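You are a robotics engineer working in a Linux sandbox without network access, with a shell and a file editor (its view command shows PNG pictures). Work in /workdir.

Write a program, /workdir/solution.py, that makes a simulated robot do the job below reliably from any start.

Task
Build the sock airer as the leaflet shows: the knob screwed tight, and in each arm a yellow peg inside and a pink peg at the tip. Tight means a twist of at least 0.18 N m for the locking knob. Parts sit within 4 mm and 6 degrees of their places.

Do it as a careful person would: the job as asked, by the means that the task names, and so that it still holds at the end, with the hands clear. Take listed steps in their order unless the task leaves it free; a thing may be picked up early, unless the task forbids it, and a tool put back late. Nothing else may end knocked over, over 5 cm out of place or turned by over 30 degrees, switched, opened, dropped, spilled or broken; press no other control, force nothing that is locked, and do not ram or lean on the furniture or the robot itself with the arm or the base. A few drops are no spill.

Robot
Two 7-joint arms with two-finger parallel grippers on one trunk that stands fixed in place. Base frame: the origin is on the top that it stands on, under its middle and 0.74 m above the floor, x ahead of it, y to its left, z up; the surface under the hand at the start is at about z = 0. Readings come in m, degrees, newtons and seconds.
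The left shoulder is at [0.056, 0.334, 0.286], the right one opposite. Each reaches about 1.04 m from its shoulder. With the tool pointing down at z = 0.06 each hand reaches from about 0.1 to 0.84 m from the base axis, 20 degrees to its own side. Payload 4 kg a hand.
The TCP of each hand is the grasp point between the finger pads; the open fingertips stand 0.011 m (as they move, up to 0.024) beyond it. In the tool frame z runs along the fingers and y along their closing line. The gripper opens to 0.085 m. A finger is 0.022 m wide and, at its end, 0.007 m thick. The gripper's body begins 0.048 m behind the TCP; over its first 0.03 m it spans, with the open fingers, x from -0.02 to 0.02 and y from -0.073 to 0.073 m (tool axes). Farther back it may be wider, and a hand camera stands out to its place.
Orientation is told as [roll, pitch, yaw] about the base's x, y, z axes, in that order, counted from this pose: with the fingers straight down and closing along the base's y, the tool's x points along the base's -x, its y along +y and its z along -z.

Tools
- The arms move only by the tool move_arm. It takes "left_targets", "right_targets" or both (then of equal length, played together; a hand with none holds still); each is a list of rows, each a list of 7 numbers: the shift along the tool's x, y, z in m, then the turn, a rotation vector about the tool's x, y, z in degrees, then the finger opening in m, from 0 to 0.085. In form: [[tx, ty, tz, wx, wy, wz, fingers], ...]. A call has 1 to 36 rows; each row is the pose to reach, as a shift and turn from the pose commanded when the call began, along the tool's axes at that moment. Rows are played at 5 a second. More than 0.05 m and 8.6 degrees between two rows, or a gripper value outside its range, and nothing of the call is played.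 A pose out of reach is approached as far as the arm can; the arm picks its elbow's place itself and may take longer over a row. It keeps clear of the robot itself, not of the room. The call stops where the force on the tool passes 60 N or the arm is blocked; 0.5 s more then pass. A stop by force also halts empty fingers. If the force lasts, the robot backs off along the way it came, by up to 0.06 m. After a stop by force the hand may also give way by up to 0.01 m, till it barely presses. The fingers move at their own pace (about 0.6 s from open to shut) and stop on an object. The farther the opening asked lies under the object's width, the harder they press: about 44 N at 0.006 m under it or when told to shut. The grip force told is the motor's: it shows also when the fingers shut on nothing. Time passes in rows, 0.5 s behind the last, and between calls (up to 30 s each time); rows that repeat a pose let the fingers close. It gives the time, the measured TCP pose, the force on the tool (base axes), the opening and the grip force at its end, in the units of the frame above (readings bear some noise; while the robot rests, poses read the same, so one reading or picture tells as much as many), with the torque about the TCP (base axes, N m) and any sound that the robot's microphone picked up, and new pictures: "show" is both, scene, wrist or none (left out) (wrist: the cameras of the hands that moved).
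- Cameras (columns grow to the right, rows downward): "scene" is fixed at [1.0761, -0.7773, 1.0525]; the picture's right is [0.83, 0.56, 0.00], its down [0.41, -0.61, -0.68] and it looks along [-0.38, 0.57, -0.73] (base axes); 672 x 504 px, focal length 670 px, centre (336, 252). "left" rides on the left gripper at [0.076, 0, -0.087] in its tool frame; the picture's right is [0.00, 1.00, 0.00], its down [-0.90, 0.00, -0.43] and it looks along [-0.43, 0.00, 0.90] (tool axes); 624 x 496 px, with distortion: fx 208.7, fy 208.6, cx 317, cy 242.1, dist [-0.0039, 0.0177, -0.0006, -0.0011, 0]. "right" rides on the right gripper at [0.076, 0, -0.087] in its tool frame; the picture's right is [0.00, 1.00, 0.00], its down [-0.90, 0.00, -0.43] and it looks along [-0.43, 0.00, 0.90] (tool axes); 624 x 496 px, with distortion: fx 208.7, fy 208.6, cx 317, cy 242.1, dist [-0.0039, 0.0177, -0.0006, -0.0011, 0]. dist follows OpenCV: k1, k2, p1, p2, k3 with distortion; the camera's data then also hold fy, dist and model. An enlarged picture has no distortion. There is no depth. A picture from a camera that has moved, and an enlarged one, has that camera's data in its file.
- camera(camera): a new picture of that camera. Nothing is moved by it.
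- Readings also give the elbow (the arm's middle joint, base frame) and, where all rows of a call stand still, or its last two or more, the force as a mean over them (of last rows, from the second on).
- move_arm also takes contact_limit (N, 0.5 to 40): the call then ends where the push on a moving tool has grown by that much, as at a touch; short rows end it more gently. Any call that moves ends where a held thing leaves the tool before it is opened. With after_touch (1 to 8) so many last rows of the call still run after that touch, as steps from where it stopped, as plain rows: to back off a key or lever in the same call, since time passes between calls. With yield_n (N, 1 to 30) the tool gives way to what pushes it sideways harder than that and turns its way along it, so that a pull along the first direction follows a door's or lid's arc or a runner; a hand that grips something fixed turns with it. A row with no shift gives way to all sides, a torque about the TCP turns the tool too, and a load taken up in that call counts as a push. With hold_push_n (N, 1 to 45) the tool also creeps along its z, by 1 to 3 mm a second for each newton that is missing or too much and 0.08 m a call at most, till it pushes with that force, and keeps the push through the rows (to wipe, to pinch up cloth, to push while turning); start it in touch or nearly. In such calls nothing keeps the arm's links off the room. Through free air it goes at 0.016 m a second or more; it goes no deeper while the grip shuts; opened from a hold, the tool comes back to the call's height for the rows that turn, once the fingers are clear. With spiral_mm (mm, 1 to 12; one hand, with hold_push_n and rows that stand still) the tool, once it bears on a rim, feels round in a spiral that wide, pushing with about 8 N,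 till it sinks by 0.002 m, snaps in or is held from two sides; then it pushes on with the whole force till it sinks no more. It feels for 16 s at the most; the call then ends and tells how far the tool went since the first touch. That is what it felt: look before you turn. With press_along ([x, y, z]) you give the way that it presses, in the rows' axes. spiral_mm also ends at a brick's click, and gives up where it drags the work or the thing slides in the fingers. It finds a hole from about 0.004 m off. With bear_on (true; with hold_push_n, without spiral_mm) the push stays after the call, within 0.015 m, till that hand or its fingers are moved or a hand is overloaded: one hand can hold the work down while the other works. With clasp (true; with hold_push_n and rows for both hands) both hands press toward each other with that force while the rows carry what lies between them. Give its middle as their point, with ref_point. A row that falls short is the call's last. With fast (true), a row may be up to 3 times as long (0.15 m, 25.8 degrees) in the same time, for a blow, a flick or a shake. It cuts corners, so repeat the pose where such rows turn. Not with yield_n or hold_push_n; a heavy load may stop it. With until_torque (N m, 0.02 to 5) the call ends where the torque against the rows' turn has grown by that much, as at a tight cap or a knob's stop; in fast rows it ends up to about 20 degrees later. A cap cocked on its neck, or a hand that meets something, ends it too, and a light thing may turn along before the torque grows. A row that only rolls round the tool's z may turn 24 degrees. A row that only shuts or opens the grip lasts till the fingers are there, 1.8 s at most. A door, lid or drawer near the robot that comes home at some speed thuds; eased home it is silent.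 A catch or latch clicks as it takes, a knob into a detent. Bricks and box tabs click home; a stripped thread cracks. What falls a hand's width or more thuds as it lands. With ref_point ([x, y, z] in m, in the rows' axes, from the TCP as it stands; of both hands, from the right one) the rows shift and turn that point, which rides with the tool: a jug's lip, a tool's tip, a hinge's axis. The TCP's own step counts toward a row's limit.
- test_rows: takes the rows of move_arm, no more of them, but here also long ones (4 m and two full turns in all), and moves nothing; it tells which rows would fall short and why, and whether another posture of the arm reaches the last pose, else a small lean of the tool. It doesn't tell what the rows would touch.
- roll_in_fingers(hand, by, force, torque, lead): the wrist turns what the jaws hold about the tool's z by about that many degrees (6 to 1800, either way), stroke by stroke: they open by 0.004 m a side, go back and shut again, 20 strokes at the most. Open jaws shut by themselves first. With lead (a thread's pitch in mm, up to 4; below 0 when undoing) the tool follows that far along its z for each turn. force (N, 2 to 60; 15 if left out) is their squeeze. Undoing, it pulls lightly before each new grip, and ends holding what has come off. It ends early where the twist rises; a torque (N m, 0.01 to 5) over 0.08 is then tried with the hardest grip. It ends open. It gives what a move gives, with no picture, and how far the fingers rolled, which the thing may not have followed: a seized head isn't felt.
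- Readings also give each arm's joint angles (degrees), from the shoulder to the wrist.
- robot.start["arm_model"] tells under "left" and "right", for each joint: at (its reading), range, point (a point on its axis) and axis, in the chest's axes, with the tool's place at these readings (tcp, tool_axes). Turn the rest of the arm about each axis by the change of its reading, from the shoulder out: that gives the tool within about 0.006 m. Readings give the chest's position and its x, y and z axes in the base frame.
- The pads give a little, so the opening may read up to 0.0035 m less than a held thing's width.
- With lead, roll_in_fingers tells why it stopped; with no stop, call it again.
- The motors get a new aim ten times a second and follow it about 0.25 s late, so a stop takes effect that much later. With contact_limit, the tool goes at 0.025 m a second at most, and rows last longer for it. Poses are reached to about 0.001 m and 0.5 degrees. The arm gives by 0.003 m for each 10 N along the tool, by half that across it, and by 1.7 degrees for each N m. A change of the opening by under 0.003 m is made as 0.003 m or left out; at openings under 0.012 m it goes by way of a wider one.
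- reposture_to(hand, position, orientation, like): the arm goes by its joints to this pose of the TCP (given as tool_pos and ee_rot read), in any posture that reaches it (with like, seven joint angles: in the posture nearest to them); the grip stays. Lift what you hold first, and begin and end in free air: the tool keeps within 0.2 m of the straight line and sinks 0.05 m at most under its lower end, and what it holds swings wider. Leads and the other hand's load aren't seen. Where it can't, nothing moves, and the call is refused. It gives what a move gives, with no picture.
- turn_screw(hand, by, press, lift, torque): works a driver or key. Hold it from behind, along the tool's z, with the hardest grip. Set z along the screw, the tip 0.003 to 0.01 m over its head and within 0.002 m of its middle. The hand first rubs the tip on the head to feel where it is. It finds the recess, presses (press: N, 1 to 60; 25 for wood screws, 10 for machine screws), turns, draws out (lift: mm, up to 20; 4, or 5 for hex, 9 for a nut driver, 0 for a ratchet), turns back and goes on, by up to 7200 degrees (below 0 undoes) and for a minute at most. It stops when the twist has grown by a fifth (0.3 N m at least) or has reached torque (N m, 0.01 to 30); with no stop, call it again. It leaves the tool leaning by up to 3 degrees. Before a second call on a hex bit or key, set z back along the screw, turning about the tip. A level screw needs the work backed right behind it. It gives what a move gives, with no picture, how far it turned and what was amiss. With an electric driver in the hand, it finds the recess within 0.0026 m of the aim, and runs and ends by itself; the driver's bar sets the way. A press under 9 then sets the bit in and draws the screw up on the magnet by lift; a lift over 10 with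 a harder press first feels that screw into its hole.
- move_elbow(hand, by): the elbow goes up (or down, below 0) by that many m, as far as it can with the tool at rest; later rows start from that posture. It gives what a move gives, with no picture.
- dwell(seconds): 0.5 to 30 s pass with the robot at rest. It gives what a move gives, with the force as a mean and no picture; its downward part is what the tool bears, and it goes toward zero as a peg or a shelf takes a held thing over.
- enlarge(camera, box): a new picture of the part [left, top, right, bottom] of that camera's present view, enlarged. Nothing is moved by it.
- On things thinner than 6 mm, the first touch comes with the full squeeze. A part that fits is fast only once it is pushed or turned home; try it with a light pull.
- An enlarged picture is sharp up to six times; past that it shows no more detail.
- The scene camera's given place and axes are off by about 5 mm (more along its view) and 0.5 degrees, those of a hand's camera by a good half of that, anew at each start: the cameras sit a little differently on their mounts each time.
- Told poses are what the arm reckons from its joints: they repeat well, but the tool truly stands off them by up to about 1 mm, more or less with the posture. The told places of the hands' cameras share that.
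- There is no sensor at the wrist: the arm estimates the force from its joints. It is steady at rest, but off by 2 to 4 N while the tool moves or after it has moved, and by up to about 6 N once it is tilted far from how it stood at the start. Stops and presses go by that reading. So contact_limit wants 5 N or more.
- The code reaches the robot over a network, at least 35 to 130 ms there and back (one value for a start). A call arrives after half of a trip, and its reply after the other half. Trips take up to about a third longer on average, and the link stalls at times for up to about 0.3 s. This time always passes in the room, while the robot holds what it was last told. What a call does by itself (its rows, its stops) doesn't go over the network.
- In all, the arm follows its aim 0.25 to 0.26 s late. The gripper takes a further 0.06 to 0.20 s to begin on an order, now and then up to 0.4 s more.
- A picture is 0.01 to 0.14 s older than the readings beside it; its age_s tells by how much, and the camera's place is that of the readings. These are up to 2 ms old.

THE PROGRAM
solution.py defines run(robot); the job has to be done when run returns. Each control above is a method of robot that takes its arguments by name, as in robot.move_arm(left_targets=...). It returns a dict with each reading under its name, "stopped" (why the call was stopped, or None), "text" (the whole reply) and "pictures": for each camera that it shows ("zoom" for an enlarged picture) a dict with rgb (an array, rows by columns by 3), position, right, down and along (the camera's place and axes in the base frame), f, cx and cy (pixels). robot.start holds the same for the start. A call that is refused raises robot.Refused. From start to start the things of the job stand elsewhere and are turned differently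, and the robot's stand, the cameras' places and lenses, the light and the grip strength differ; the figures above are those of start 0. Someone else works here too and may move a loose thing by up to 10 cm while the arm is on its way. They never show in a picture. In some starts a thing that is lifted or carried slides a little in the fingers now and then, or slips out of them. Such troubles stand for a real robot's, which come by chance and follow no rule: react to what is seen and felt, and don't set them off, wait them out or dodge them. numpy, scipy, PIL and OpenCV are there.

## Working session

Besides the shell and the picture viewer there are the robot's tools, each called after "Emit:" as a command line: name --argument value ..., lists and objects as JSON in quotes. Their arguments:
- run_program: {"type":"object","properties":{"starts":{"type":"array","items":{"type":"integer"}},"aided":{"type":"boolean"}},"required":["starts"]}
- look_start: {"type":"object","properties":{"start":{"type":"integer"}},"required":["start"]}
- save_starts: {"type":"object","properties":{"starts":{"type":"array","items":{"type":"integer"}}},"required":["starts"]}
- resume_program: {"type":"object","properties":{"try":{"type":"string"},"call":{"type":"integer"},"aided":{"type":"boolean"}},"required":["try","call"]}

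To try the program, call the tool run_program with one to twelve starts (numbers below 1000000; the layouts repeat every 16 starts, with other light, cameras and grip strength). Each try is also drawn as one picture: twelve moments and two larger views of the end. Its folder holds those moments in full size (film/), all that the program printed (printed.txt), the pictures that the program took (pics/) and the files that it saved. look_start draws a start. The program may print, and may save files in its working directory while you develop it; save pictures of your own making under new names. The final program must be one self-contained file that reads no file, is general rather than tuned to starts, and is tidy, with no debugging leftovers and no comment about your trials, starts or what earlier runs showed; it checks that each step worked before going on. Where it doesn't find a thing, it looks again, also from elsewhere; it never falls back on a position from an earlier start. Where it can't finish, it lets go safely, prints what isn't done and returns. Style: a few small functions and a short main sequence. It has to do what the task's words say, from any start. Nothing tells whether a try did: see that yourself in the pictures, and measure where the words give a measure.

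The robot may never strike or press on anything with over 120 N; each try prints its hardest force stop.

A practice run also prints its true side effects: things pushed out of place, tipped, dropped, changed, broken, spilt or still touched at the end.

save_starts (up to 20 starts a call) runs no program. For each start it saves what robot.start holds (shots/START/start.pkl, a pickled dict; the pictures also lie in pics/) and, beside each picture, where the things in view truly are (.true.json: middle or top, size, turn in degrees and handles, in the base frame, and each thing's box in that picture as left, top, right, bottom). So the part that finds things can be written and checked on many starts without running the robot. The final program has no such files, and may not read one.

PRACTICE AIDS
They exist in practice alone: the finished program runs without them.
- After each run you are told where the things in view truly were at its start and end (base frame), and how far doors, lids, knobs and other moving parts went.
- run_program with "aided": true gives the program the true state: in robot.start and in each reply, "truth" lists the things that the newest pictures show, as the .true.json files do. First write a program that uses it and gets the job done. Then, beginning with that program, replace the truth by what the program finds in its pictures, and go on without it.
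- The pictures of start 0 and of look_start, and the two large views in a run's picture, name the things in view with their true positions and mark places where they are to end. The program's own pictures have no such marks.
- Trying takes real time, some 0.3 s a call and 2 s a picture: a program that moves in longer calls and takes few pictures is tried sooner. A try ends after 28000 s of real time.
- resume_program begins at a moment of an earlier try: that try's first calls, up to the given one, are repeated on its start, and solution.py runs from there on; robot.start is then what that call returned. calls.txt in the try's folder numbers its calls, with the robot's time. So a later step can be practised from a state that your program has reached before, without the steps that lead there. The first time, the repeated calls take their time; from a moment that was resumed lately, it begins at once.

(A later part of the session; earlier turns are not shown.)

```bash
cd /workdir && grep -n "!!" runs/045_start176/trace.txt; awk '/pick_up  arm/{n++} n>=3' runs/045_start176/trace.txt | grep -v "  c[0-9]* [lr] [0-9]* \(trim\|push\|grip\|enter\|fingers\)" | sed -n 1,75p | cut -c1-215
```

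```text
361: 321.0/ 469 !! Looking again: the arm is not seen in its seat.
396: 362.2/ 518 !! Looking again: the arm is not seen in its seat.
614: 659.6/1032 !! Looking again: the arm is not where it was.
732: 796.0/1239 !! Looking again: the arm is not seen in its seat.
 214.8/ 295 >> pick_up  arm
 214.8/ 295   plan pickup {'cost': 0.096, 'part': array([ 597., -388.,   29.]), 'hand': 'right', 'grasp': ((1, 0, 1), 19), 'opening': 33, 'onward': True} 0.1s
 218.6/ 299    c154 r 14 travel<go p=[ 592.6 -341.6  112.2] F=[-0.3 -1.5  0.8] op=33.6 [-14.  44. -22.  83.  17.  58.  85.] 
 218.6/ 299   truth airer arm [0.591, -0.337, 0.023] 96.0 0 [0.007, 0.038]
 218.6/ 299  fit v55 measure_loose<pick_up ARM p=[ 596.8 -388.    28.5] yaw=96.6 tilt=0.6 score=0.89 seen=328 cov=1.00 d=[ 0.   0.2 -0.  -0.1 -0.  -0. ] 0.0s
 218.6/ 300  idn v55 measure_loose<pick_up arm p=[ 596.9 -387.8   28.3] yaw=96.6 tilt=0.2 score=0.92 seen=328 cov=1.00 d=[ 0.   0.3 -0.2  0.1 -0.4 -0.1] 0.2s
 218.6/ 300   plan pickup {'cost': 0.061, 'part': array([ 597., -388.,   28.]), 'hand': 'right', 'grasp': ((1, 0, 1), 19), 'opening': 33, 'onward': True} 0.1s
 228.6/ 310    c163 r 1 pick_up<next_step p=[ 591.3 -340.8   91.7] F=[-0.6 -1.5  0.2] op=18.9  
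 229.5/ 312    c164 r 2 pick_up<next_step p=[ 591.  -341.   152.4] F=[ 0.4 -0.5  0.3] op=18.9  
 229.5/ 313  fit v56 held_fit<measure_held ARM p=[ 596.3 -387.6  129.4] yaw=96.8 tilt=0.6 score=0.87 seen=285 cov=1.00 d=[-0.3  0.3 -0.1 -0.2 -0.1  0.1] 0.1s
 229.5/ 313  fit v56 measure_held<deliver ARM p=[ 596.2 -387.5  139.4] yaw=96.8 tilt=179.4 score=0.72 seen=300 cov=1.00 d=[ 0. -0. -0.  0.  0.  0.] 0.0s
 229.5/ 313 >> insert  right  
 235.1/ 323    c166 r 23 travel<go p=[539.8 -66.3 222.6] F=[ 0.4 -0.6 -0.1] op=18.9 [ 34.  36.  10.  72.  -6.  73. -76.] 
 235.1/ 324  fit v57 held_fit<measure_held ARM p=[510.6 -30.  199.5] yaw=-51.9 tilt=0.2 score=0.86 seen=308 cov=1.00 d=[-0.7 -0.8  0.1 -0.1  0.   0. ] 0.1s
 235.1/ 324  fit v57 measure_held<sight_seat ARM p=[510.6 -30.  209.5] yaw=-51.9 tilt=179.7 score=0.74 seen=316 cov=1.00 d=[-0.  -0.   0.  -0.   0.1  0. ] 0.0s
 235.1/ 325  fit v58 measure_seat<sight_seat blueHUB p=[565.1 -20.2 105.9] yaw=7.7 tilt=2.1 score=0.85 seen=457 cov=1.00 d=[-1.4 -0.7  1.3 -1.3  1.7 -0.1] 0.2s
 236.5/ 327    c169 r 2 try_seat<insert p=[609.1 -74.5 221.9] F=[-1.9 -0.5  0.4] op=18.9  
 236.5/ 327 >> enter right  
 242.8/ 337 << enter [-0.8 -1.   1.8]
 242.8/ 337 >> push right arm   
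 247.4/ 347 << push 0.017699999999999994
 247.4/ 348  fit v59 held_fit<measure_held ARM p=[580.1 -38.8 131. ] yaw=-52.1 tilt=3.1 score=0.78 seen=304 cov=1.00 d=[-0.2 -0.3  2.6  2.5  1.8  0.2] 0.1s
 247.4/ 348  fit v59 measure_held<try_seat ARM p=[580.4 -39.3 141. ] yaw=-52.1 tilt=176.8 score=0.71 seen=309 cov=1.00 d=[ 0.  -0.   0.1  0.1 -0.  -0. ] 0.0s
 247.4/ 348 >> leave_in_seat  right 
 249.9/ 351    c183 r 2 let_go<leave_in_seat p=[607.7 -74.6 210.9] F=[-1.1  0.2 -0.8] op=33.6  
 249.9/ 351 >> inspect  arm right
 249.9/ 352   truth airer arm [0.61, -0.077, 0.123] -52.0 4 [0.103, 0.142]
 249.9/ 352  fit v60 seated_fit<inspect ARM p=[580.4 -38.6 132.1] yaw=-52.3 tilt=3.8 score=0.88 seen=326 cov=1.00 d=[ 0.6 -1.   1.5  2.8  2.5  0. ] 0.2s
 249.9/ 352 << inspect home True
 249.9/ 352 >> pick_up  arm
 249.9/ 352   plan pickup {'cost': 0.209, 'part': array([ 550., -396.,   29.]), 'hand': 'right', 'grasp': ((1, 0, -1), 19), 'opening': 33, 'onward': True} 0.2s
 253.1/ 355    c185 r 11 travel<go p=[ 552.  -349.2  111.5] F=[-1.8 -1.9  2.3] op=33.6 [  9.  40.  18.  89. -12.  58. -72.] 
 253.1/ 356   truth airer arm [0.545, -0.345, 0.023] 96.0 0 [0.007, 0.038]
 253.1/ 356  fit v61 measure_loose<pick_up ARM p=[ 549.8 -396.1   29. ] yaw=96.1 tilt=4.4 score=0.84 seen=333 cov=1.00 d=[-0.1 -0.1 -0.  -0.  -0.   0.1] 0.0s
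 253.1/ 356  idn v61 measure_loose<pick_up arm p=[ 550.  -396.2   28.1] yaw=96.0 tilt=1.8 score=0.94 seen=322 cov=1.00 d=[ 0.1 -0.3 -1.   0.6 -2.6 -0.1] 0.1s
 253.1/ 356   plan pickup {'cost': 0.706, 'part': array([ 550., -396.,   28.]), 'hand': 'right', 'grasp': ((1, 0, -1), 19), 'opening': 33, 'onward': True} 0.1s
 262.1/ 366    c194 r 1 pick_up<next_step p=[ 545.7 -349.4   93.9] F=[-1.5 -2.   0.6] op=19.2  
 263.0/ 368    c195 r 2 pick_up<next_step p=[ 547.6 -349.1  153. ] F=[-0.3 -0.2 -0.8] op=19.2  
 263.0/ 368  fit v62 held_fit<measure_held ARM p=[ 551.8 -396.1  128.8] yaw=96.1 tilt=0.4 score=0.78 seen=277 cov=1.00 d=[ 0.4 -0.1  0.5 -0.1 -1.7  0.7] 0.1s
 263.0/ 369  fit v62 measure_held<deliver ARM p=[ 551.8 -396.   138.8] yaw=96.1 tilt=179.7 score=0.64 seen=288 cov=1.00 d=[-0.  -0.  -0.   0.  -0.2 -0. ] 0.0s
 263.0/ 369 >> insert  right  
 266.6/ 375    c197 r 13 travel<go p=[492.   41.1 222.8] F=[-0.7 -2.2  0. ] op=19.2 [ 44.  40.   8.  64.  -6.  78. -89.] 
 266.6/ 376  fit v63 held_fit<measure_held ARM p=[519.7   3.3 199. ] yaw=127.7 tilt=0.2 score=0.86 seen=304 cov=1.00 d=[-0.5 -0.1  0.5 -0.   0.1 -0. ] 0.1s
 266.6/ 376  fit v63 measure_held<sight_seat ARM p=[519.7   3.3 209. ] yaw=127.7 tilt=179.7 score=0.71 seen=313 cov=1.00 d=[-0.  0.  0. -0.  0. -0.] 0.0s
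 266.6/ 377  fit v64 measure_seat<sight_seat blueHUB p=[565.9 -19.3 105.9] yaw=7.9 tilt=0.7 score=0.80 seen=439 cov=1.00 d=[ 0.   0.3  1.3 -0.   0.7  0.1] 0.2s
 267.9/ 378    c200 r 1 try_seat<insert p=[524.4  35.9 222.4] F=[-1.6 -0.5 -1. ] op=19.2  
 267.9/ 378 >> enter right  
 272.5/ 386 << enter [ 0.4 -1.   0. ]
 272.5/ 386 >> push right arm   
 277.1/ 398 << push 0.01780000000000001
 277.1/ 399  fit v65 held_fit<measure_held ARM p=[553.6  -3.  127.4] yaw=127.4 tilt=0.5 score=0.74 seen=246 cov=1.00 d=[ 1.1 -2.3 -0.7 -0.8 -0.1 -0.5] 0.1s
 277.1/ 399  fit v65 measure_held<try_seat ARM p=[553.5  -3.  137.3] yaw=127.3 tilt=179.7 score=0.61 seen=273 cov=1.00 d=[-0.1 -0.  -0.1  0.3 -0.3 -0. ] 0.0s
 277.1/ 399 >> leave_in_seat  right 
 279.5/ 402    c212 r 2 let_go<leave_in_seat p=[525.6  36.5 213. ] F=[-0.6 -1.7 -1.3] op=33.6  
 279.5/ 402 >> inspect  arm right
 279.5/ 403   truth airer arm [0.522, 0.04, 0.124] 127.0 3 [0.105, 0.143]
 279.5/ 403  fit v66 seated_fit<inspect ARM p=[552.9  -0.4 132.6] yaw=127.2 tilt=2.9 score=0.95 seen=312 cov=1.00 d=[ 0.6  0.9  2.  -2.6 -1.3 -0.7] 0.2s
 279.5/ 403 << inspect home False
 279.5/ 403 >> drive_home  arm
 281.0/ 405    c214 r 3 travel<go p=[549.3   5.4 225.6] F=[-0.8 -1.1  1. ] op=0.0  
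 281.0/ 405 >> inspect  arm right
 281.0/ 405   truth airer arm [0.522, 0.04, 0.124] 127.0 3 [0.105, 0.143]
 281.0/ 405  fit v67 seated_fit<inspect ARM p=[552.7  -0.6 132.2] yaw=127.1 tilt=1.9 score=0.94 seen=125 cov=1.00 d=[ 0.4  0.7  1.6 -1.7 -0.7 -0.8] 0.1s
 281.0/ 405 << inspect home True
 282.2/ 406    c216 r 2 travel<go p=[549.3   4.5 224.3] F=[-1.7 -1.1  0.6] op=0.0  
 283.9/ 408 >> push right arm   
 287.0/ 414 << push 0.004200000000000009
 288.0/ 415    c223 r 2 drive_home<next_step p=[549.1   3.6 224.4] F=[-0.3 -0.2 -0.6] op=0.0  
 288.0/ 415 >> inspect  arm right
 288.0/ 416   truth airer arm [0.522, 0.04, 0.123] 127.0 4 [0.105, 0.142]
 288.0/ 416  fit v68 seated_fit<inspect ARM p=[552.7  -0.7 132.1] yaw=127.0 tilt=2.1 score=0.93 seen=123 cov=1.00 d=[ 0.4  0.6  1.5 -1.7 -1.1 -0.8] 0.1s
 288.0/ 416 << inspect home True
 288.0/ 416 >> pick_up  arm
 288.0/ 416   plan pickup {'cost': 0.558, 'part': array([ 497., -422.,   29.]), 'hand': 'right', 'grasp': ((1, 0, -1), 19), 'opening': 33, 'onward': True} 0.1s
 291.7/ 420    c225 r 14 travel<go p=[ 500.4 -374.6  113.5] F=[-2.6 -0.6  0.8] op=32.9 [  8.  32.  20. 104. -15.  47. -73.] 
```

```bash
cd /workdir && sed -n '318,420p;596,735p' runs/045_start176/trace.txt | grep -v "  c[0-9]* [lr] [0-9]* \(trim\|push\|grip\|enter\|fingers\|travel\)" | grep -v find_fixture | cut -c1-200 | head -110
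```

```text
 291.7/ 421  fit v69 measure_loose<pick_up ARM p=[ 497.4 -422.3   28.9] yaw=86.9 tilt=0.4 score=0.21 seen=333 cov=1.00 d=[-0.1 -0.1 -0.  -0.  -0.   0.1] 0.0s
 291.7/ 421  idn v69 measure_loose<pick_up arm p=[ 496.7 -422.6   28.8] yaw=86.7 tilt=0.6 score=0.93 seen=334 cov=1.00 d=[-0.8 -0.4 -0.2 -0.  -1.  -0.1] 0.2s
 291.7/ 421   plan pickup {'cost': 0.569, 'part': array([ 497., -423.,   29.]), 'hand': 'right', 'grasp': ((1, 0, -1), 19), 'opening': 33, 'onward': True} 0.1s
 301.6/ 433    c235 r 1 pick_up<next_step p=[ 499.  -375.2   96.5] F=[-0.9 -0.4  0. ] op=18.9  
 302.5/ 435    c236 r 2 pick_up<next_step p=[ 499.1 -375.9  156. ] F=[-0.7 -1.4  0. ] op=18.9  
 302.5/ 436  fit v70 held_fit<measure_held ARM p=[ 496.5 -423.1  128.2] yaw=87.2 tilt=0.5 score=0.81 seen=303 cov=1.00 d=[-0.7  0.1 -0.4  0.   0.3  0.5] 0.1s
 302.5/ 436  fit v70 measure_held<deliver ARM p=[ 496.4 -423.1  138.2] yaw=87.2 tilt=177.7 score=0.69 seen=312 cov=1.00 d=[-0.1  0.   0.  -0.1 -1.9 -0. ] 0.0s
 302.5/ 436 >> insert  right  
 308.3/ 449  fit v71 held_fit<measure_held ARM p=[587.1 -53.3 198.9] yaw=-112.2 tilt=0.1 score=0.86 seen=280 cov=1.00 d=[-0.8 -0.8 -0.1 -0.1  0.1  0. ] 0.1s
 308.3/ 449  fit v71 measure_held<sight_seat ARM p=[587.1 -53.4 208.8] yaw=-112.2 tilt=178.3 score=0.70 seen=292 cov=1.00 d=[ 0.1 -0.  -0.   0.7  1.6 -0. ] 0.0s
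 308.3/ 450  fit v72 measure_seat<sight_seat blueHUB p=[565.7 -19.6 105.7] yaw=7.0 tilt=0.8 score=0.75 seen=342 cov=1.00 d=[-0.6 -0.3  1.1 -0.4  0.7 -0.9] 0.2s
 309.7/ 452    c241 r 1 try_seat<insert p=[539.5 -83.2 226.6] F=[ 2.2 -1.9  0.5] op=18.9  
 309.7/ 452 >> enter right  
 311.2/ 455 >> leave_in_seat  right 
 313.2/ 457    c244 r 2 let_go<leave_in_seat p=[538.7 -83.3 259. ] F=[ 0.5 -0.5 -0.7] op=32.9  
 313.2/ 457 >> inspect  arm right
 313.2/ 458   truth airer arm [0.609, -0.078, 0.124] -53.0 3 [0.106, 0.143]
 313.2/ 458  fit v73 seated_fit<inspect ARM p=[557.2 -39.7 130.9] yaw=-113.5 tilt=0.0 score=0.21 seen=325 cov=1.00 d=[ 0.1  0.6  0.3 -0.  -0.  -0.5] 0.2s
 313.2/ 458  fit v73 seated_fit<inspect ARM p=[557.3 -39.  137.1] yaw=-110.7 tilt=0.3 score=0.23 seen=324 cov=1.00 d=[ 0.2  1.4 -1.5  0.3 -0.1  2.3] 0.1s
 313.2/ 458  fit v73 seated_fit<inspect ARM p=[557.6 -38.3 144.3] yaw=-112.6 tilt=0.5 score=0.22 seen=325 cov=1.00 d=[ 0.5  2.  -2.3 -0.5  0.2  0.4] 0.1s
 318.6/ 464  fit v74 measure_seat<inspect blueHUB p=[565.8 -20.2 105.3] yaw=6.9 tilt=1.5 score=0.83 seen=188 cov=1.00 d=[-0.2 -0.8  0.7 -1.1  1.1 -0.1] 0.2s
 318.6/ 465   truth airer arm [0.609, -0.078, 0.124] -53.0 3 [0.106, 0.143]
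 318.6/ 465  fit v75 seated_fit<inspect ARM p=[557.  -45.2 128.1] yaw=-108.8 tilt=0.4 score=0.19 seen=439 cov=1.00 d=[-0.3 -4.5 -2.5 -0.4  0.2  4.4] 0.2s
 318.6/ 465  fit v75 seated_fit<inspect ARM p=[559.4 -44.9 136.2] yaw=-105.3 tilt=0.5 score=0.19 seen=426 cov=1.00 d=[ 2.1 -4.3 -2.4 -0.4  0.4  7.8] 0.1s
 318.6/ 465  fit v75 seated_fit<inspect ARM p=[562.  -46.5 141.7] yaw=-109.4 tilt=0.4 score=0.22 seen=446 cov=1.00 d=[ 4.6 -5.9 -4.9 -0.4 -0.1  3.8] 0.1s
 321.0/ 468  fit v76 measure_seat<inspect blueHUB p=[565.7 -20.6 105.3] yaw=6.8 tilt=1.6 score=0.78 seen=300 cov=1.00 d=[-0.6 -0.8  0.7 -1.1  1.2  0. ] 0.3s
 321.0/ 469   truth airer arm [0.609, -0.078, 0.124] -53.0 3 [0.106, 0.143]
 321.0/ 469  fit v77 seated_fit<inspect ARM p=[561.6 -43.4 126.3] yaw=-105.5 tilt=0.7 score=0.23 seen=472 cov=1.00 d=[ 4.3 -2.5 -4.3  0.3  0.6  7.6] 0.2s
 321.0/ 469  fit v77 seated_fit<inspect ARM p=[551.6 -42.3 145.7] yaw=-121.4 tilt=0.9 score=0.29 seen=495 cov=1.00 d=[-5.7 -1.3  7.1 -0.  -0.9 -8.3] 0.1s
 321.0/ 469  fit v77 seated_fit<inspect ARM p=[553.4 -40.  150.7] yaw=-116.5 tilt=0.7 score=0.32 seen=488 cov=1.00 d=[-3.9  1.   4.1 -0.5 -0.5 -3.4] 0.1s
 321.0/ 469 !! Looking again: the arm is not seen in its seat.
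 321.0/ 469 >> take_stock 
 342.3/ 495 >> look_down 
 347.3/ 500 >> inspect  arm
 351.3/ 504   truth airer arm [0.609, -0.078, 0.124] -53.0 3 [0.106, 0.143]
 351.3/ 504  fit v85 seated_fit<inspect ARM p=[560.  -44.6 127.8] yaw=-115.2 tilt=0.6 score=0.23 seen=520 cov=1.00 d=[ 3.4 -4.2 -2.8 -0.5 -0.1 -2. ] 0.2s
 351.3/ 504  fit v85 seated_fit<inspect ARM p=[555.5 -37.  140.7] yaw=-105.3 tilt=0.6 score=0.21 seen=492 cov=1.00 d=[-1.1  3.3  2.1 -0.5  0.2  7.8] 0.2s
 351.3/ 505  fit v85 seated_fit<inspect ARM p=[563.4 -38.6 143.6] yaw=-107.9 tilt=0.5 score=0.21 seen=502 cov=1.00 d=[ 6.9  1.7 -3.   0.2  0.4  5.3] 0.2s
 354.2/ 508  fit v86 measure_seat<inspect blueHUB p=[565.5 -20.4 105.8] yaw=6.9 tilt=1.3 score=0.81 seen=183 cov=1.00 d=[-0.  -1.   1.2 -0.9  1.   0. ] 0.2s
 354.2/ 509   truth airer arm [0.609, -0.078, 0.124] -53.0 3 [0.106, 0.143]
 354.2/ 509  fit v87 seated_fit<inspect ARM p=[555.7 -44.5 127.4] yaw=-118.5 tilt=1.1 score=0.20 seen=352 cov=1.00 d=[-1.4 -3.6 -3.2 -1.   0.4 -5.4] 0.2s
 354.2/ 509  fit v87 seated_fit<inspect ARM p=[555.2 -42.6 135.1] yaw=-110.3 tilt=0.2 score=0.25 seen=375 cov=1.00 d=[-1.8 -1.7 -3.5 -0.  -0.2  2.8] 0.1s
 354.2/ 509  fit v87 seated_fit<inspect ARM p=[553.8 -45.8 142.6] yaw=-111.0 tilt=0.2 score=0.21 seen=348 cov=1.00 d=[-3.2 -4.9 -4.   0.   0.2  2.1] 0.1s
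 362.2/ 516  fit v88 measure_seat<inspect blueHUB p=[565.2 -19.2 105.5] yaw=7.1 tilt=1.8 score=0.86 seen=339 cov=1.00 d=[-0.8  0.9  0.9 -1.3  1.3  0.2] 0.2s
 362.2/ 517   truth airer arm [0.609, -0.078, 0.124] -53.0 3 [0.106, 0.143]
 362.2/ 518  fit v89 seated_fit<inspect ARM p=[554.9 -36.7 125.4] yaw=-116.8 tilt=1.0 score=0.24 seen=350 cov=1.00 d=[-2.1  2.9 -5.2  0.9 -0.5 -3.9] 0.2s
 362.2/ 518  fit v89 seated_fit<inspect ARM p=[555.7 -37.4 134.6] yaw=-112.2 tilt=1.1 score=0.26 seen=366 cov=1.00 d=[-1.2  2.1 -4.   1.1 -0.1  0.7] 0.2s
 362.2/ 518  fit v89 seated_fit<inspect ARM p=[562.8 -37.8 145.9] yaw=-108.1 tilt=0.3 score=0.24 seen=377 cov=1.00 d=[ 5.9  1.7 -0.7 -0.1  0.3  4.8] 0.2s
 362.2/ 518 !! Looking again: the arm is not seen in its seat.
 362.2/ 518 >> take_stock 
 385.0/ 544 >> look_down 
 389.6/ 550 >> survey  arm
 389.6/ 550 >> explore    
 393.1/ 554  fit v98 explore<survey ARM_TRAY p=[ 516.9 -344.    -0.6] yaw=6.0 tilt=0.0 score=0.56 seen=2231 cov=1.00 d=[ 0.1 -7.1 -0.6 -0.  -0.   0.2] 0.2s
 393.1/ 558  idn v99 explore<survey arm p=[ 669.3 -419.9   26.1] yaw=169.0 tilt=87.7 score=0.85 seen=403 cov=1.00  2.4s
 393.1/ 563  idn v100 explore<survey arm p=[ 614.3 -369.5   25. ] yaw=12.0 tilt=0.0 score=0.00 seen=0 cov=1.00  2.6s
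 393.1/ 569  idn v101 explore<survey arm p=[ 324.3 -492.    25. ] yaw=81.0 tilt=0.0 score=0.00 seen=0 cov=1.00  3.1s
 393.1/ 575  idn v102 explore<survey arm p=[ 671.8 -392.    25. ] yaw=87.0 tilt=0.0 score=0.00 seen=0 cov=1.00  2.6s
 645.8/1014   plan handover {'cost': 0.0, 'grasp': ((1, 0, 1), 19), 'opening': 39, 'release': 24} 0.0s
 645.8/1014   plan pickup {'cost': 6.588, 'part': array([480.,  55.,  24.]), 'hand': 'right', 'grasp': ((12, 195, 1), 10), 'opening': 24, 'onward': True} 0.4s
 651.6/1019   truth airer arm [0.486, 0.006, 0.025] -81.0 162 [-0.001, 0.051]
 651.6/1019  fit v186 measure_loose<pick_up ARM p=[479.7  54.9  24.4] yaw=-81.6 tilt=173.9 score=0.24 seen=137 cov=1.00 d=[-0.  0. -0.  0.  0. -0.] 0.0s
 651.6/1019  idn v186 measure_loose<pick_up arm p=[480.4  55.4  14.9] yaw=-81.3 tilt=162.2 score=0.90 seen=165 cov=1.00 d=[  0.7   0.5  -9.5  -7.3 -22.7   1.2] 0.2s
 651.6/1019   plan handover {'cost': 0.0, 'grasp': ((1, 0, 1), 19), 'opening': 39, 'release': 24} 0.0s
 651.6/1019   plan pickup {'cost': 7.526, 'part': array([480.,  55.,  15.]), 'hand': 'right', 'grasp': ((12, 180, 1), 10), 'opening': 24, 'onward': True} 0.1s
 654.3/1022   truth airer arm [0.486, 0.006, 0.025] -81.0 162 [-0.001, 0.051]
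 654.3/1022  fit v187 measure_loose<pick_up ARM p=[480.4  55.5  14.8] yaw=-81.3 tilt=162.3 score=0.92 seen=136 cov=1.00 d=[ 0.   0.1 -0.1  0.1  0.   0. ] 0.0s
 654.3/1025  idn v187 measure_loose<pick_up arm p=[482.   50.7  18.9] yaw=-82.4 tilt=169.0 score=0.76 seen=143 cov=1.00 d=[ 1.6 -4.7  4.   5.6  5.9 -1.5] 2.9s
 654.3/1025   plan handover {'cost': 0.0, 'grasp': ((1, 0, 1), 19), 'opening': 39, 'release': 24} 0.0s
 654.3/1025   plan pickup {'cost': 6.717, 'part': array([482.,  51.,  19.]), 'hand': 'right', 'grasp': ((12, 180, 1), 10), 'opening': 24, 'onward': True} 0.1s
 659.6/1030   truth airer arm [0.486, 0.006, 0.025] -81.0 162 [-0.001, 0.051]
 659.6/1030  fit v188 measure_loose<pick_up ARM p=[481.9  50.7  18.9] yaw=-82.5 tilt=169.0 score=0.50 seen=135 cov=1.00 d=[-0.1  0.   0.  -0.  -0.  -0.1] 0.0s
 659.6/1032  idn v188 measure_loose<pick_up arm p=[487.6   0.8  25.6] yaw=-82.4 tilt=0.0 score=0.00 seen=0 cov=1.00 d=[   5.6  -49.9    6.8   22.6 -167.6    2.3] 2.7s
 659.6/1032 !! Looking again: the arm is not where it was.
 659.6/1032 >> take_stock 
 659.6/1032 >> withdraw right 
 666.6/1038    c445 r 14 withdraw<take_stock p=[464.9  50.5 146.4] F=[-0.2  0.4 -0.3] op=23.4 [ 34.  39. -23.  86.  29.  54. -61.] 
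 666.6/1038 << withdraw True
 687.4/1063 >> look_down 
 692.7/1068 >> survey  arm
 692.7/1068 >> explore    
 695.8/1072  fit v197 explore<survey ARM_TRAY p=[ 523.3 -338.3    0.4] yaw=6.1 tilt=0.1 score=0.48 seen=2121 cov=1.00 d=[ 6.6 -1.7  0.4 -0.   0.1  0.4] 0.2s
 695.8/1077  idn v198 explore<survey arm p=[ 249.2 -494.1   25. ] yaw=75.0 tilt=0.0 score=0.00 seen=0 cov=1.00  2.9s
 695.8/1082  idn v199 explore<survey arm p=[ 719.2 -519.1   25. ] yaw=87.0 tilt=0.0 score=0.00 seen=0 cov=1.00  3.0s
 695.8/1088  idn v200 explore<survey arm p=[ 606.7 -366.6   25. ] yaw=6.0 tilt=0.0 score=0.00 seen=0 cov=1.00  2.7s
 695.8/1094  idn v201 explore<survey arm p=[ 256.7 -519.1   25. ] yaw=99.0 tilt=0.0 score=0.00 seen=0 cov=1.00  3.1s
 695.8/1100  idn v202 explore<survey arm p=[ 309.2 -494.1   25. ] yaw=87.0 tilt=0.0 score=0.00 seen=0 cov=1.00  3.2s
 695.8/1105  idn v203 explore<survey arm p=[ 599.2 -286.6   25. ] yaw=6.0 tilt=0.0 score=0.00 seen=0 cov=1.00  2.0s
 695.8/1111  idn v204 explore<survey arm p=[ 289.2 -529.1   25. ] yaw=159.0 tilt=0.0 score=0.00 seen=0 cov=1.00  3.0s
 695.8/1116  idn v205 explore<survey arm p=[ 291.7 -441.6   25. ] yaw=12.0 tilt=0.0 score=0.00 seen=0 cov=1.00  2.8s
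 695.8/1122  idn v206 explore<survey arm p=[ 546.7 -224.1   25. ] yaw=9.0 tilt=0.0 score=0.00 seen=0 cov=1.00  3.5s
 695.8/1129  idn v207 explore<survey arm p=[ 276.7 -496.6   25. ] yaw=114.0 tilt=0.0 score=0.00 seen=0 cov=1.00  3.1s
 695.8/1129 >> explore    
 731.1/1137  fit v209 explore<survey PEG_TRAY p=[530.3 245.   -0.8] yaw=0.1 tilt=0.1 score=0.72 seen=2489 cov=1.00 d=[ 0.5  0.  -0.8  0.  -0.1 -0.1] 0.2s
 731.1/1138  idn v210 explore<survey locking knob p=[445.7 295.1   4.7] yaw=2.5 tilt=0.1 score=0.71 seen=352 cov=1.00  0.9s
 731.1/1140  idn v211 explore<survey yellow peg p=[525.3 267.4  38. ] yaw=90.2 tilt=0.3 score=0.95 seen=74 cov=1.00  0.2s
 731.1/1141  idn v212 explore<survey yellow peg p=[570.2 223.6  38. ] yaw=89.7 tilt=0.5 score=0.80 seen=74 cov=1.00  0.2s
 731.1/1142  idn v213 explore<survey yellow peg p=[525.6 179.5  38. ] yaw=89.9 tilt=0.1 score=0.97 seen=73 cov=1.00  0.2s
 731.1/1143  idn v214 explore<survey yellow peg p=[570.  311.5  38. ] yaw=90.2 tilt=0.3 score=0.77 seen=80 cov=1.00  0.3s
 731.1/1144  idn v215 explore<survey yellow peg p=[615.1 267.7  38. ] yaw=90.2 tilt=0.2 score=0.96 seen=82 cov=1.00  0.1s
 731.1/1146  idn v216 explore<survey yellow peg p=[613.3  98.4  33.4] yaw=153.1 tilt=0.1 score=0.88 seen=142 cov=1.00  1.4s
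 731.1/1148  idn v217 explore<survey pink peg p=[525.5 223.5  38. ] yaw=90.1 tilt=0.3 score=0.96 seen=72 cov=1.00  0.1s
 731.1/1149  idn v218 explore<survey pink peg p=[569.8 267.6  38. ] yaw=90.4 tilt=1.5 score=0.93 seen=74 cov=1.00  0.2s
 731.1/1150  idn v219 explore<survey pink peg p=[615.2 223.7  38. ] yaw=90.2 tilt=0.2 score=0.95 seen=81 cov=1.00  0.1s
 731.1/1151  idn v220 explore<survey pink peg p=[497.4 343.9  37.1] yaw=144.9 tilt=3.7 score=0.89 seen=88 cov=1.00  1.2s
 731.1/1153  idn v221 explore<survey pink peg p=[614.9 311.6  38. ] yaw=90.2 tilt=0.3 score=0.88 seen=88 cov=1.00  0.2s
 731.1/1155  idn v222 explore<survey pink peg p=[541.7 118.8  33.2] yaw=49.1 tilt=0.1 score=0.88 seen=118 cov=1.00  1.2s
 731.1/1155 >> explore    
 741.1/1163  idn v224 explore<survey arm p=[479.5  54.9  12.2] yaw=-81.0 tilt=161.9 score=0.94 seen=342 cov=1.00  3.3s
 741.1/1163 >> pick_up  arm
```

```bash
cd /workdir && sed -n '420,596p' runs/045_start176/trace.txt | grep -v "  c[0-9]* [lr] [0-9]* \(trim\|push\|grip\|enter\|fingers\|travel\)" | grep -v "find_fixture\|score=0.00\|survey.* peg" | cut -c1-200; echo ......; sed -n '660,735p' runs/045_start176/trace.txt | grep -v "  c[0-9]* [lr] [0-9]* \(trim\|push\|travel\)" | cut -c1-200
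```

```text
 393.1/ 610 >> explore    
 427.3/ 618  fit v110 explore<survey PEG_TRAY p=[529.9 244.8  -1. ] yaw=0.2 tilt=0.1 score=0.70 seen=2556 cov=1.00 d=[-0.2 -0.4 -1.  -0.   0.   0. ] 0.2s
 427.3/ 620  idn v111 explore<survey locking knob p=[445.  294.4   4.5] yaw=68.2 tilt=0.1 score=0.75 seen=337 cov=1.00  0.8s
 427.3/ 639 >> explore    
 442.4/ 704 >> explore    
 476.6/ 712  fit v136 explore<survey ARM_TRAY p=[ 521.9 -345.3   -0.4] yaw=6.0 tilt=0.0 score=0.72 seen=2092 cov=1.00 d=[ 4.9 -1.2 -0.4 -0.  -0.   0. ] 0.2s
 476.6/ 769 >> pick_up  arm
 476.6/ 771   plan handover {'cost': 2.334, 'grasp': ((3, 0, 1), 19), 'opening': 39, 'release': 24} 1.1s
 476.6/ 772   plan handover {'cost': 1.966, 'grasp': ((3, 15, -1), 19), 'opening': 39, 'release': 24} 0.6s
 476.6/ 772   plan pickup {'cost': 7.375, 'part': array([ 669., -420.,   26.]), 'hand': 'right', 'grasp': ((5, 15, -1), 10), 'opening': 19, 'onward': True} 3.0s
 513.6/ 780   truth airer arm [0.621, -0.416, 0.017] 169.0 88 [0.003, 0.031]
 513.6/ 780  fit v147 measure_loose<pick_up ARM p=[ 669.2 -420.1   26. ] yaw=169.1 tilt=87.7 score=0.55 seen=299 cov=1.00 d=[-0.  -0.3 -0.   0.  -0.   0.1] 0.0s
 513.6/ 780  idn v147 measure_loose<pick_up arm p=[ 672.7 -420.9   21.9] yaw=168.9 tilt=87.4 score=0.95 seen=303 cov=1.00 d=[ 3.4 -1.1 -4.1  0.5  1.3 -0.1] 0.2s
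 513.6/ 781   plan handover {'cost': 1.966, 'grasp': ((3, 15, 1), 19), 'opening': 39, 'release': 24} 0.4s
 513.6/ 782   plan handover {'cost': 6.262, 'grasp': ((0, 0, -1), 16), 'opening': 36, 'release': 24} 0.3s
 513.6/ 782   plan handover {'cost': 0.0, 'grasp': ((1, 0, 1), 19), 'opening': 39, 'release': 24} 0.0s
 513.6/ 782   plan pickup {'cost': 8.117, 'part': array([ 673., -421.,   22.]), 'hand': 'right', 'grasp': ((7, 15, -1), 10), 'opening': 15, 'onward': True} 1.7s
 518.2/ 786   truth airer arm [0.621, -0.416, 0.017] 169.0 88 [0.003, 0.031]
 518.2/ 786  fit v148 measure_loose<pick_up ARM p=[ 672.6 -420.8   21.9] yaw=168.9 tilt=87.4 score=0.77 seen=344 cov=1.00 d=[-0.1  0.1  0.  -0.   0.  -0. ] 0.0s
 518.2/ 786  idn v148 measure_loose<pick_up arm p=[ 672.3 -420.7   21.8] yaw=168.9 tilt=87.0 score=0.91 seen=344 cov=1.00 d=[-0.4  0.3 -0.1  0.5 -0.   0. ] 0.2s
 518.2/ 787   plan handover {'cost': 1.966, 'grasp': ((3, 15, -1), 19), 'opening': 39, 'release': 24} 0.4s
 518.2/ 788   plan handover {'cost': 6.262, 'grasp': ((0, 0, -1), 16), 'opening': 36, 'release': 24} 0.3s
 518.2/ 788   plan handover {'cost': 0.0, 'grasp': ((1, 0, 1), 19), 'opening': 39, 'release': 24} 0.0s
 518.2/ 788   plan pickup {'cost': 8.117, 'part': array([ 672., -421.,   22.]), 'hand': 'right', 'grasp': ((7, 15, -1), 10), 'opening': 15, 'onward': True} 1.7s
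 529.4/ 800    c360 r 1 pick_up<next_step p=[ 585.1 -398.9   73.1] F=[-1.2 -1.3  0.9] op=10.1  
 530.5/ 802    c361 r 2 pick_up<next_step p=[ 594.9 -403.5  132.3] F=[ 0.9 -1.1  0.6] op=10.1  
 530.5/ 803  fit v149 held_fit<measure_held ARM p=[ 682.6 -425.6  119.7] yaw=168.9 tilt=87.8 score=0.81 seen=301 cov=1.00 d=[-0.1  0.2 -1.4 -0.5  0.5  0.6] 0.1s
 530.5/ 803  fit v149 measure_held<deliver ARM p=[ 684.7 -415.9  120.5] yaw=168.9 tilt=91.4 score=0.68 seen=301 cov=1.00 d=[ 0.2 -0.2  0.4 -0.9 -0.  -0. ] 0.0s
 530.5/ 803   plan handover {'cost': 0.0, 'grasp': ((1, 0, 1), 19), 'opening': 39, 'release': 24} 0.0s
 530.5/ 803 >> pass_over  right 
 534.3/ 811  fit v150 held_fit<measure_held ARM p=[568.1 -15.2 263.8] yaw=170.9 tilt=44.1 score=0.85 seen=290 cov=1.00 d=[ 0.8  1.8 -1.1  1.2  0.9  1.3] 0.1s
 534.3/ 811  fit v150 measure_held<pass_over ARM p=[568.   -8.1 270.7] yaw=170.9 tilt=135.1 score=0.71 seen=291 cov=1.00 d=[-0.1  0.1 -0.3 -0.8  0.1 -0.1] 0.0s
 539.7/ 820  fit v151 held_fit<measure_held ARM p=[568.  -12.7 262.5] yaw=171.2 tilt=44.5 score=0.95 seen=268 cov=1.00 d=[-0.1  2.5 -1.3 -0.4  0.5  0.3] 0.1s
 539.7/ 820  fit v151 measure_held<pass_over ARM p=[568.   -5.7 269.6] yaw=171.2 tilt=135.3 score=0.77 seen=291 cov=1.00 d=[-0.   0.1  0.  -0.2  0.  -0. ] 0.0s
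 549.5/ 835    c376 r 2 let_go<pass_over p=[477.2 -51.9 308.2] F=[ 0.2 -1.1 -0.2] op=23.4  
 549.5/ 836  fit v152 held_fit<measure_held ARM p=[568.5 -11.6 260.7] yaw=171.5 tilt=44.6 score=0.93 seen=295 cov=1.00 d=[ 0.3  0.7 -1.  -0.2  0.4  0.2] 0.1s
 549.5/ 836  fit v152 measure_held<deliver ARM p=[568.5  -4.5 267.8] yaw=171.5 tilt=135.1 score=0.83 seen=287 cov=1.00 d=[ 0.   0.   0.  -0.3  0.  -0. ] 0.0s
 549.5/ 836 >> insert  left  
 556.4/ 847    c379 r reposture_to repose<park p=[ 424.  -539.4  360.2] F=[-0.1  0.1  1.4] op=23.4 [-30.  15.   1.  80.  -1.  86.   1.] 
 558.3/ 851    c380 l 4 rise<change_posture p=[522.   10.7 360.6] F=[ 1.2  3.1 -1. ] op=19.2  
 563.1/ 860    c381 l reposture_to repose<change_posture p=[484.7  -3.3 342.3] F=[ 1.4  1.9 -0.7] op=19.2 [ 26.  27.   7.  73. -34.  80. -83.] 
 567.8/ 869    c382 l reposture_to repose<change_posture p=[474.9  -1.5 340.7] F=[1.3 1.8 0.5] op=19.2 [ 31.  30.   2.  63. -17.  88.  -4.] 
 572.6/ 877    c383 l reposture_to repose<change_posture p=[485.8   0.6 360.2] F=[ 1.4  0.8 -0.2] op=19.2 [37. 32. -1. 53.  0. 95. 76.] 
 574.3/ 881  fit v153 held_fit<measure_held ARM p=[531.9  25.  196.6] yaw=-113.5 tilt=0.3 score=0.83 seen=277 cov=1.00 d=[ 1.3  0.1 -1.3 -0.4 -0.1 -0.2] 0.1s
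 574.3/ 881  fit v153 measure_held<sight_seat ARM p=[531.9  25.  206.6] yaw=-113.5 tilt=179.6 score=0.74 seen=281 cov=1.00 d=[-0.   0.  -0.  -0.  -0.2  0. ] 0.0s
 574.3/ 882  fit v154 measure_seat<sight_seat blueHUB p=[565.1 -19.2 105.1] yaw=7.0 tilt=1.7 score=0.87 seen=313 cov=1.00 d=[-0.3  0.5  0.5 -1.2  1.2 -0.1] 0.2s
 575.8/ 885    c387 l 2 try_seat<insert p=[538.6 -83.8 224.3] F=[0.3 2.5 0.2] op=19.2  
 575.8/ 885 >> enter left  
 581.8/ 895 << enter [1.  1.5 1.6]
 581.8/ 895 >> push left arm   
 586.4/ 907 << push 0.017299999999999982
 586.4/ 908  fit v155 held_fit<measure_held ARM p=[557.2 -40.2 130.3] yaw=-113.6 tilt=2.3 score=0.82 seen=288 cov=1.00 d=[ 0.1  0.3  1.5  1.9 -0.9 -0.2] 0.1s
 586.4/ 908  fit v155 measure_held<try_seat ARM p=[557.1 -40.6 140.4] yaw=-113.6 tilt=177.7 score=0.74 seen=285 cov=1.00 d=[ 0.  -0.   0.1  0.2  0.4  0. ] 0.0s
 586.4/ 908 >> leave_in_seat  left 
 588.6/ 911    c401 l 2 let_go<leave_in_seat p=[538.4 -83.6 213.4] F=[ 2.3  0.7 -0.1] op=33.6  
 588.6/ 911 >> inspect  arm left
 588.6/ 912   truth airer arm [0.537, -0.087, 0.123] -113.0 3 [0.105, 0.142]
 588.6/ 912  fit v156 seated_fit<inspect ARM p=[556.5 -40.7 131.1] yaw=-112.4 tilt=2.8 score=0.82 seen=326 cov=1.00 d=[-0.3 -1.1  0.5  2.5 -1.2  0.5] 0.2s
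 588.6/ 912 << inspect home True
 588.6/ 912 >> survey  arm
 588.6/ 912 >> explore    
 596.2/ 919    c404 l reposture_to repose<park p=[423.8 539.5 360.4] F=[ 1.4  1.7 -0.8] op=33.6 [-28.  15.   2.  80.  -0.  86.   0.] 
 599.3/ 923  fit v158 explore<survey ARM_TRAY p=[ 522.4 -344.4   -0.6] yaw=6.1 tilt=0.1 score=0.65 seen=2701 cov=1.00 d=[ 0.5  0.8 -0.6 -0.1  0.   0.1] 0.1s
 599.3/ 974 >> explore    
 632.0/ 982  fit v170 explore<survey PEG_TRAY p=[529.8 245.   -1. ] yaw=0.2 tilt=0.0 score=0.71 seen=2616 cov=1.00 d=[-0.1  0.2 -1.  -0.  -0.   0. ] 0.2s
 632.0/ 984  idn v171 explore<survey locking knob p=[444.9 294.6   4.3] yaw=-0.5 tilt=0.1 score=0.76 seen=363 cov=1.00  0.8s
 632.0/1002 >> explore    
 645.8/1013  idn v185 explore<survey arm p=[479.7  54.9  24.4] yaw=-81.6 tilt=174.0 score=0.66 seen=346 cov=1.00  3.4s
 645.8/1013 >> pick_up  arm
 645.8/1014   plan handover {'cost': 0.0, 'grasp': ((1, 0, 1), 19), 'opening': 39, 'release': 24} 0.0s
......
 731.1/1149  idn v218 explore<survey pink peg p=[569.8 267.6  38. ] yaw=90.4 tilt=1.5 score=0.93 seen=74 cov=1.00  0.2s
 731.1/1150  idn v219 explore<survey pink peg p=[615.2 223.7  38. ] yaw=90.2 tilt=0.2 score=0.95 seen=81 cov=1.00  0.1s
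 731.1/1151  idn v220 explore<survey pink peg p=[497.4 343.9  37.1] yaw=144.9 tilt=3.7 score=0.89 seen=88 cov=1.00  1.2s
 731.1/1153  idn v221 explore<survey pink peg p=[614.9 311.6  38. ] yaw=90.2 tilt=0.3 score=0.88 seen=88 cov=1.00  0.2s
 731.1/1155  idn v222 explore<survey pink peg p=[541.7 118.8  33.2] yaw=49.1 tilt=0.1 score=0.88 seen=118 cov=1.00  1.2s
 731.1/1155 >> explore    
 741.1/1163  idn v224 explore<survey arm p=[479.5  54.9  12.2] yaw=-81.0 tilt=161.9 score=0.94 seen=342 cov=1.00  3.3s
 741.1/1163 >> pick_up  arm
 741.1/1164   plan handover {'cost': 0.0, 'grasp': ((1, 0, -1), 19), 'opening': 39, 'release': 33} 0.0s
 741.1/1164   plan pickup {'cost': 9.919, 'part': array([479.,  55.,  12.]), 'hand': 'left', 'grasp': ((3, 180, -1), 19), 'opening': 33, 'onward': True} 0.7s
 749.9/1171   truth airer arm [0.486, 0.006, 0.025] -81.0 162 [-0.001, 0.051]
 749.9/1171  fit v225 measure_loose<pick_up ARM p=[479.4  54.8  12.1] yaw=-81.1 tilt=161.9 score=0.95 seen=352 cov=1.00 d=[-0.1 -0.1 -0.1  0.1 -0.  -0.1] 0.0s
 749.9/1171  idn v225 measure_loose<pick_up arm p=[479.5  55.   11.8] yaw=-81.1 tilt=161.9 score=0.96 seen=353 cov=1.00 d=[ 0.   0.1 -0.4  0.2 -0.1 -0.1] 0.1s
 749.9/1171   plan handover {'cost': 0.0, 'grasp': ((1, 0, -1), 19), 'opening': 39, 'release': 33} 0.0s
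 749.9/1171   plan pickup {'cost': 9.348, 'part': array([479.,  55.,  12.]), 'hand': 'left', 'grasp': ((3, 180, -1), 19), 'opening': 33, 'onward': True} 0.1s
 754.1/1175    c500 l 1 grip<pick_up p=[489.4 -31.   39.7] F=[-1.1  0.7  2.2] op=32.5  
 757.6/1179    c504 l 1 fingers<grip p=[488.4 -31.4  40.2] F=[ 0.6  1.4 -1.8] op=19.2  
 759.7/1183    c505 l 1 pick_up<next_step p=[488.9 -31.5  80.5] F=[ 0.1  1.9 -2.4] op=19.2  
 760.9/1185    c506 l 2 pick_up<next_step p=[471.  -24.5 137.3] F=[ 1.2  1.3 -1.4] op=19.2  
 760.9/1185  fit v226 held_fit<measure_held ARM p=[461.7  61.8 109.1] yaw=-81.2 tilt=161.6 score=0.84 seen=211 cov=1.00 d=[-0.1 -0.1  0.1  0.3  0.1 -0.4] 0.1s
 760.9/1185  fit v226 measure_held<deliver ARM p=[464.7  60.7  99.5] yaw=-81.3 tilt=18.4 score=0.84 seen=231 cov=1.00 d=[ 0.  -0.1 -0.  -0.1  0.  -0. ] 0.0s
 760.9/1185 >> insert  left  
 765.3/1194  fit v227 held_fit<measure_held ARM p=[661.6  -5.7 197.9] yaw=-172.0 tilt=0.0 score=0.90 seen=257 cov=1.00 d=[-0.7  0.5 -0.6 -0.1 -0.  -0. ] 0.1s
 765.3/1194  fit v227 measure_held<sight_seat ARM p=[661.5  -5.7 207.8] yaw=-172.0 tilt=180.0 score=0.90 seen=235 cov=1.00 d=[-0.  0. -0. -0.  0.  0.] 0.0s
 765.3/1196  fit v228 measure_seat<sight_seat blueHUB p=[565.6 -18.7 104.4] yaw=7.6 tilt=0.0 score=0.88 seen=282 cov=1.00 d=[ 0.1  0.7 -0.2 -0.  -0.  -0.4] 0.2s
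 767.2/1198    c511 l 3 try_seat<insert p=[454.2 -34.8 224.9] F=[1.4 0.8 0.6] op=19.2  
 767.2/1198 >> enter left  
 769.5/1202    c512 l 1 enter<try_seat p=[455.1 -34.8 182.3] F=[0.9 1.4 1.6] op=19.2  
 773.5/1208    c516 l 5 enter<try_seat p=[454.  -34.5 172.2] F=[2.1 0.1 2.7] op=19.2  
 773.5/1208 << enter [0.9 1.4 1.6]
 773.5/1208 >> push left arm   
 777.3/1215 << push 0.017699999999999994
 777.3/1216  fit v229 held_fit<measure_held ARM p=[542.2 -21.3 130.5] yaw=-172.2 tilt=1.0 score=0.84 seen=262 cov=1.00 d=[-0.3 -0.3  1.7  0.1 -0.7  0.1] 0.2s
 777.3/1216  fit v229 measure_held<try_seat ARM p=[542.1 -21.3 140.6] yaw=-172.2 tilt=179.0 score=0.84 seen=239 cov=1.00 d=[-0.  -0.   0.1 -0.  -0.  -0. ] 0.0s
 777.3/1216 >> leave_in_seat  left 
 778.5/1218    c523 l 1 fingers<let_go p=[454.5 -34.6 154.6] F=[0.9 1.1 0.2] op=33.6  
 779.7/1219    c524 l 2 let_go<leave_in_seat p=[454.4 -34.9 215.5] F=[ 1.  -1.  -1.9] op=33.6  
 779.7/1219 >> inspect  arm left
 779.7/1220   truth airer arm [0.501, -0.025, 0.071] -168.0 110 [0.012, 0.13]
 779.7/1220  fit v230 seated_fit<inspect ARM p=[545.1 -18.8 130.5] yaw=-169.5 tilt=0.3 score=0.34 seen=323 cov=1.00 d=[ 2.   3.  -0.1 -0.2 -0.2  2.9] 0.2s
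 779.7/1220  fit v230 seated_fit<inspect ARM p=[544.3 -18.  139.9] yaw=-173.0 tilt=0.1 score=0.32 seen=322 cov=1.00 d=[ 1.2  3.7  1.3  0.1  0.1 -0.6] 0.2s
 779.7/1220  fit v230 seated_fit<inspect ARM p=[539.5 -20.  145.3] yaw=-174.3 tilt=1.6 score=0.35 seen=321 cov=1.00 d=[-3.5  1.7 -1.3 -1.3  0.8 -1.9] 0.2s
 791.9/1232  fit v231 measure_seat<inspect blueHUB p=[565.8 -18.8 104.8] yaw=7.6 tilt=0.1 score=0.81 seen=186 cov=1.00 d=[ 0.1 -0.   0.2 -0.1  0.  -0.1] 0.2s
 791.9/1233   truth airer arm [0.501, -0.025, 0.071] -168.0 110 [0.012, 0.13]
 791.9/1233  fit v232 seated_fit<inspect ARM p=[544.9 -16.2 127.6] yaw=-166.8 tilt=0.5 score=0.18 seen=469 cov=1.00 d=[ 1.7  5.5 -3.   0.2  0.4  5.6] 0.3s
 791.9/1233  fit v232 seated_fit<inspect ARM p=[552.4 -23.  141.7] yaw=-177.1 tilt=0.2 score=0.19 seen=461 cov=1.00 d=[ 9.2 -1.3  3.1  0.   0.2 -4.6] 0.2s
 791.9/1233  fit v232 seated_fit<inspect ARM p=[550.7 -21.2 147.1] yaw=179.6 tilt=0.7 score=0.20 seen=471 cov=1.00 d=[ 7.4  0.5  0.5 -0.2  0.7 -8. ] 0.2s
 796.0/1238  fit v233 measure_seat<inspect blueHUB p=[564.8 -19.1 104.6] yaw=7.6 tilt=0.1 score=0.84 seen=176 cov=1.00 d=[-1.  -0.4 -0.  -0.   0.1  0. ] 0.2s
 796.0/1239   truth airer arm [0.501, -0.025, 0.071] -168.0 110 [0.012, 0.13]
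 796.0/1239  fit v234 seated_fit<inspect ARM p=[539.2 -21.  129.7] yaw=-174.6 tilt=0.4 score=0.32 seen=389 cov=1.00 d=[-3.1  1.1 -0.9  0.3 -0.2 -2.1] 0.2s
 796.0/1239  fit v234 seated_fit<inspect ARM p=[539.3 -20.9 133.1] yaw=-174.6 tilt=0.4 score=0.31 seen=402 cov=1.00 d=[-3.   1.2 -5.5  0.2 -0.3 -2.2] 0.1s
 796.0/1239  fit v234 seated_fit<inspect ARM p=[546.1 -19.1 149.6] yaw=-174.2 tilt=0.2 score=0.28 seen=358 cov=1.00 d=[ 3.8  3.   3.   0.1 -0.1 -1.8] 0.1s
 796.0/1239 !! Looking again: the arm is not seen in its seat.
```

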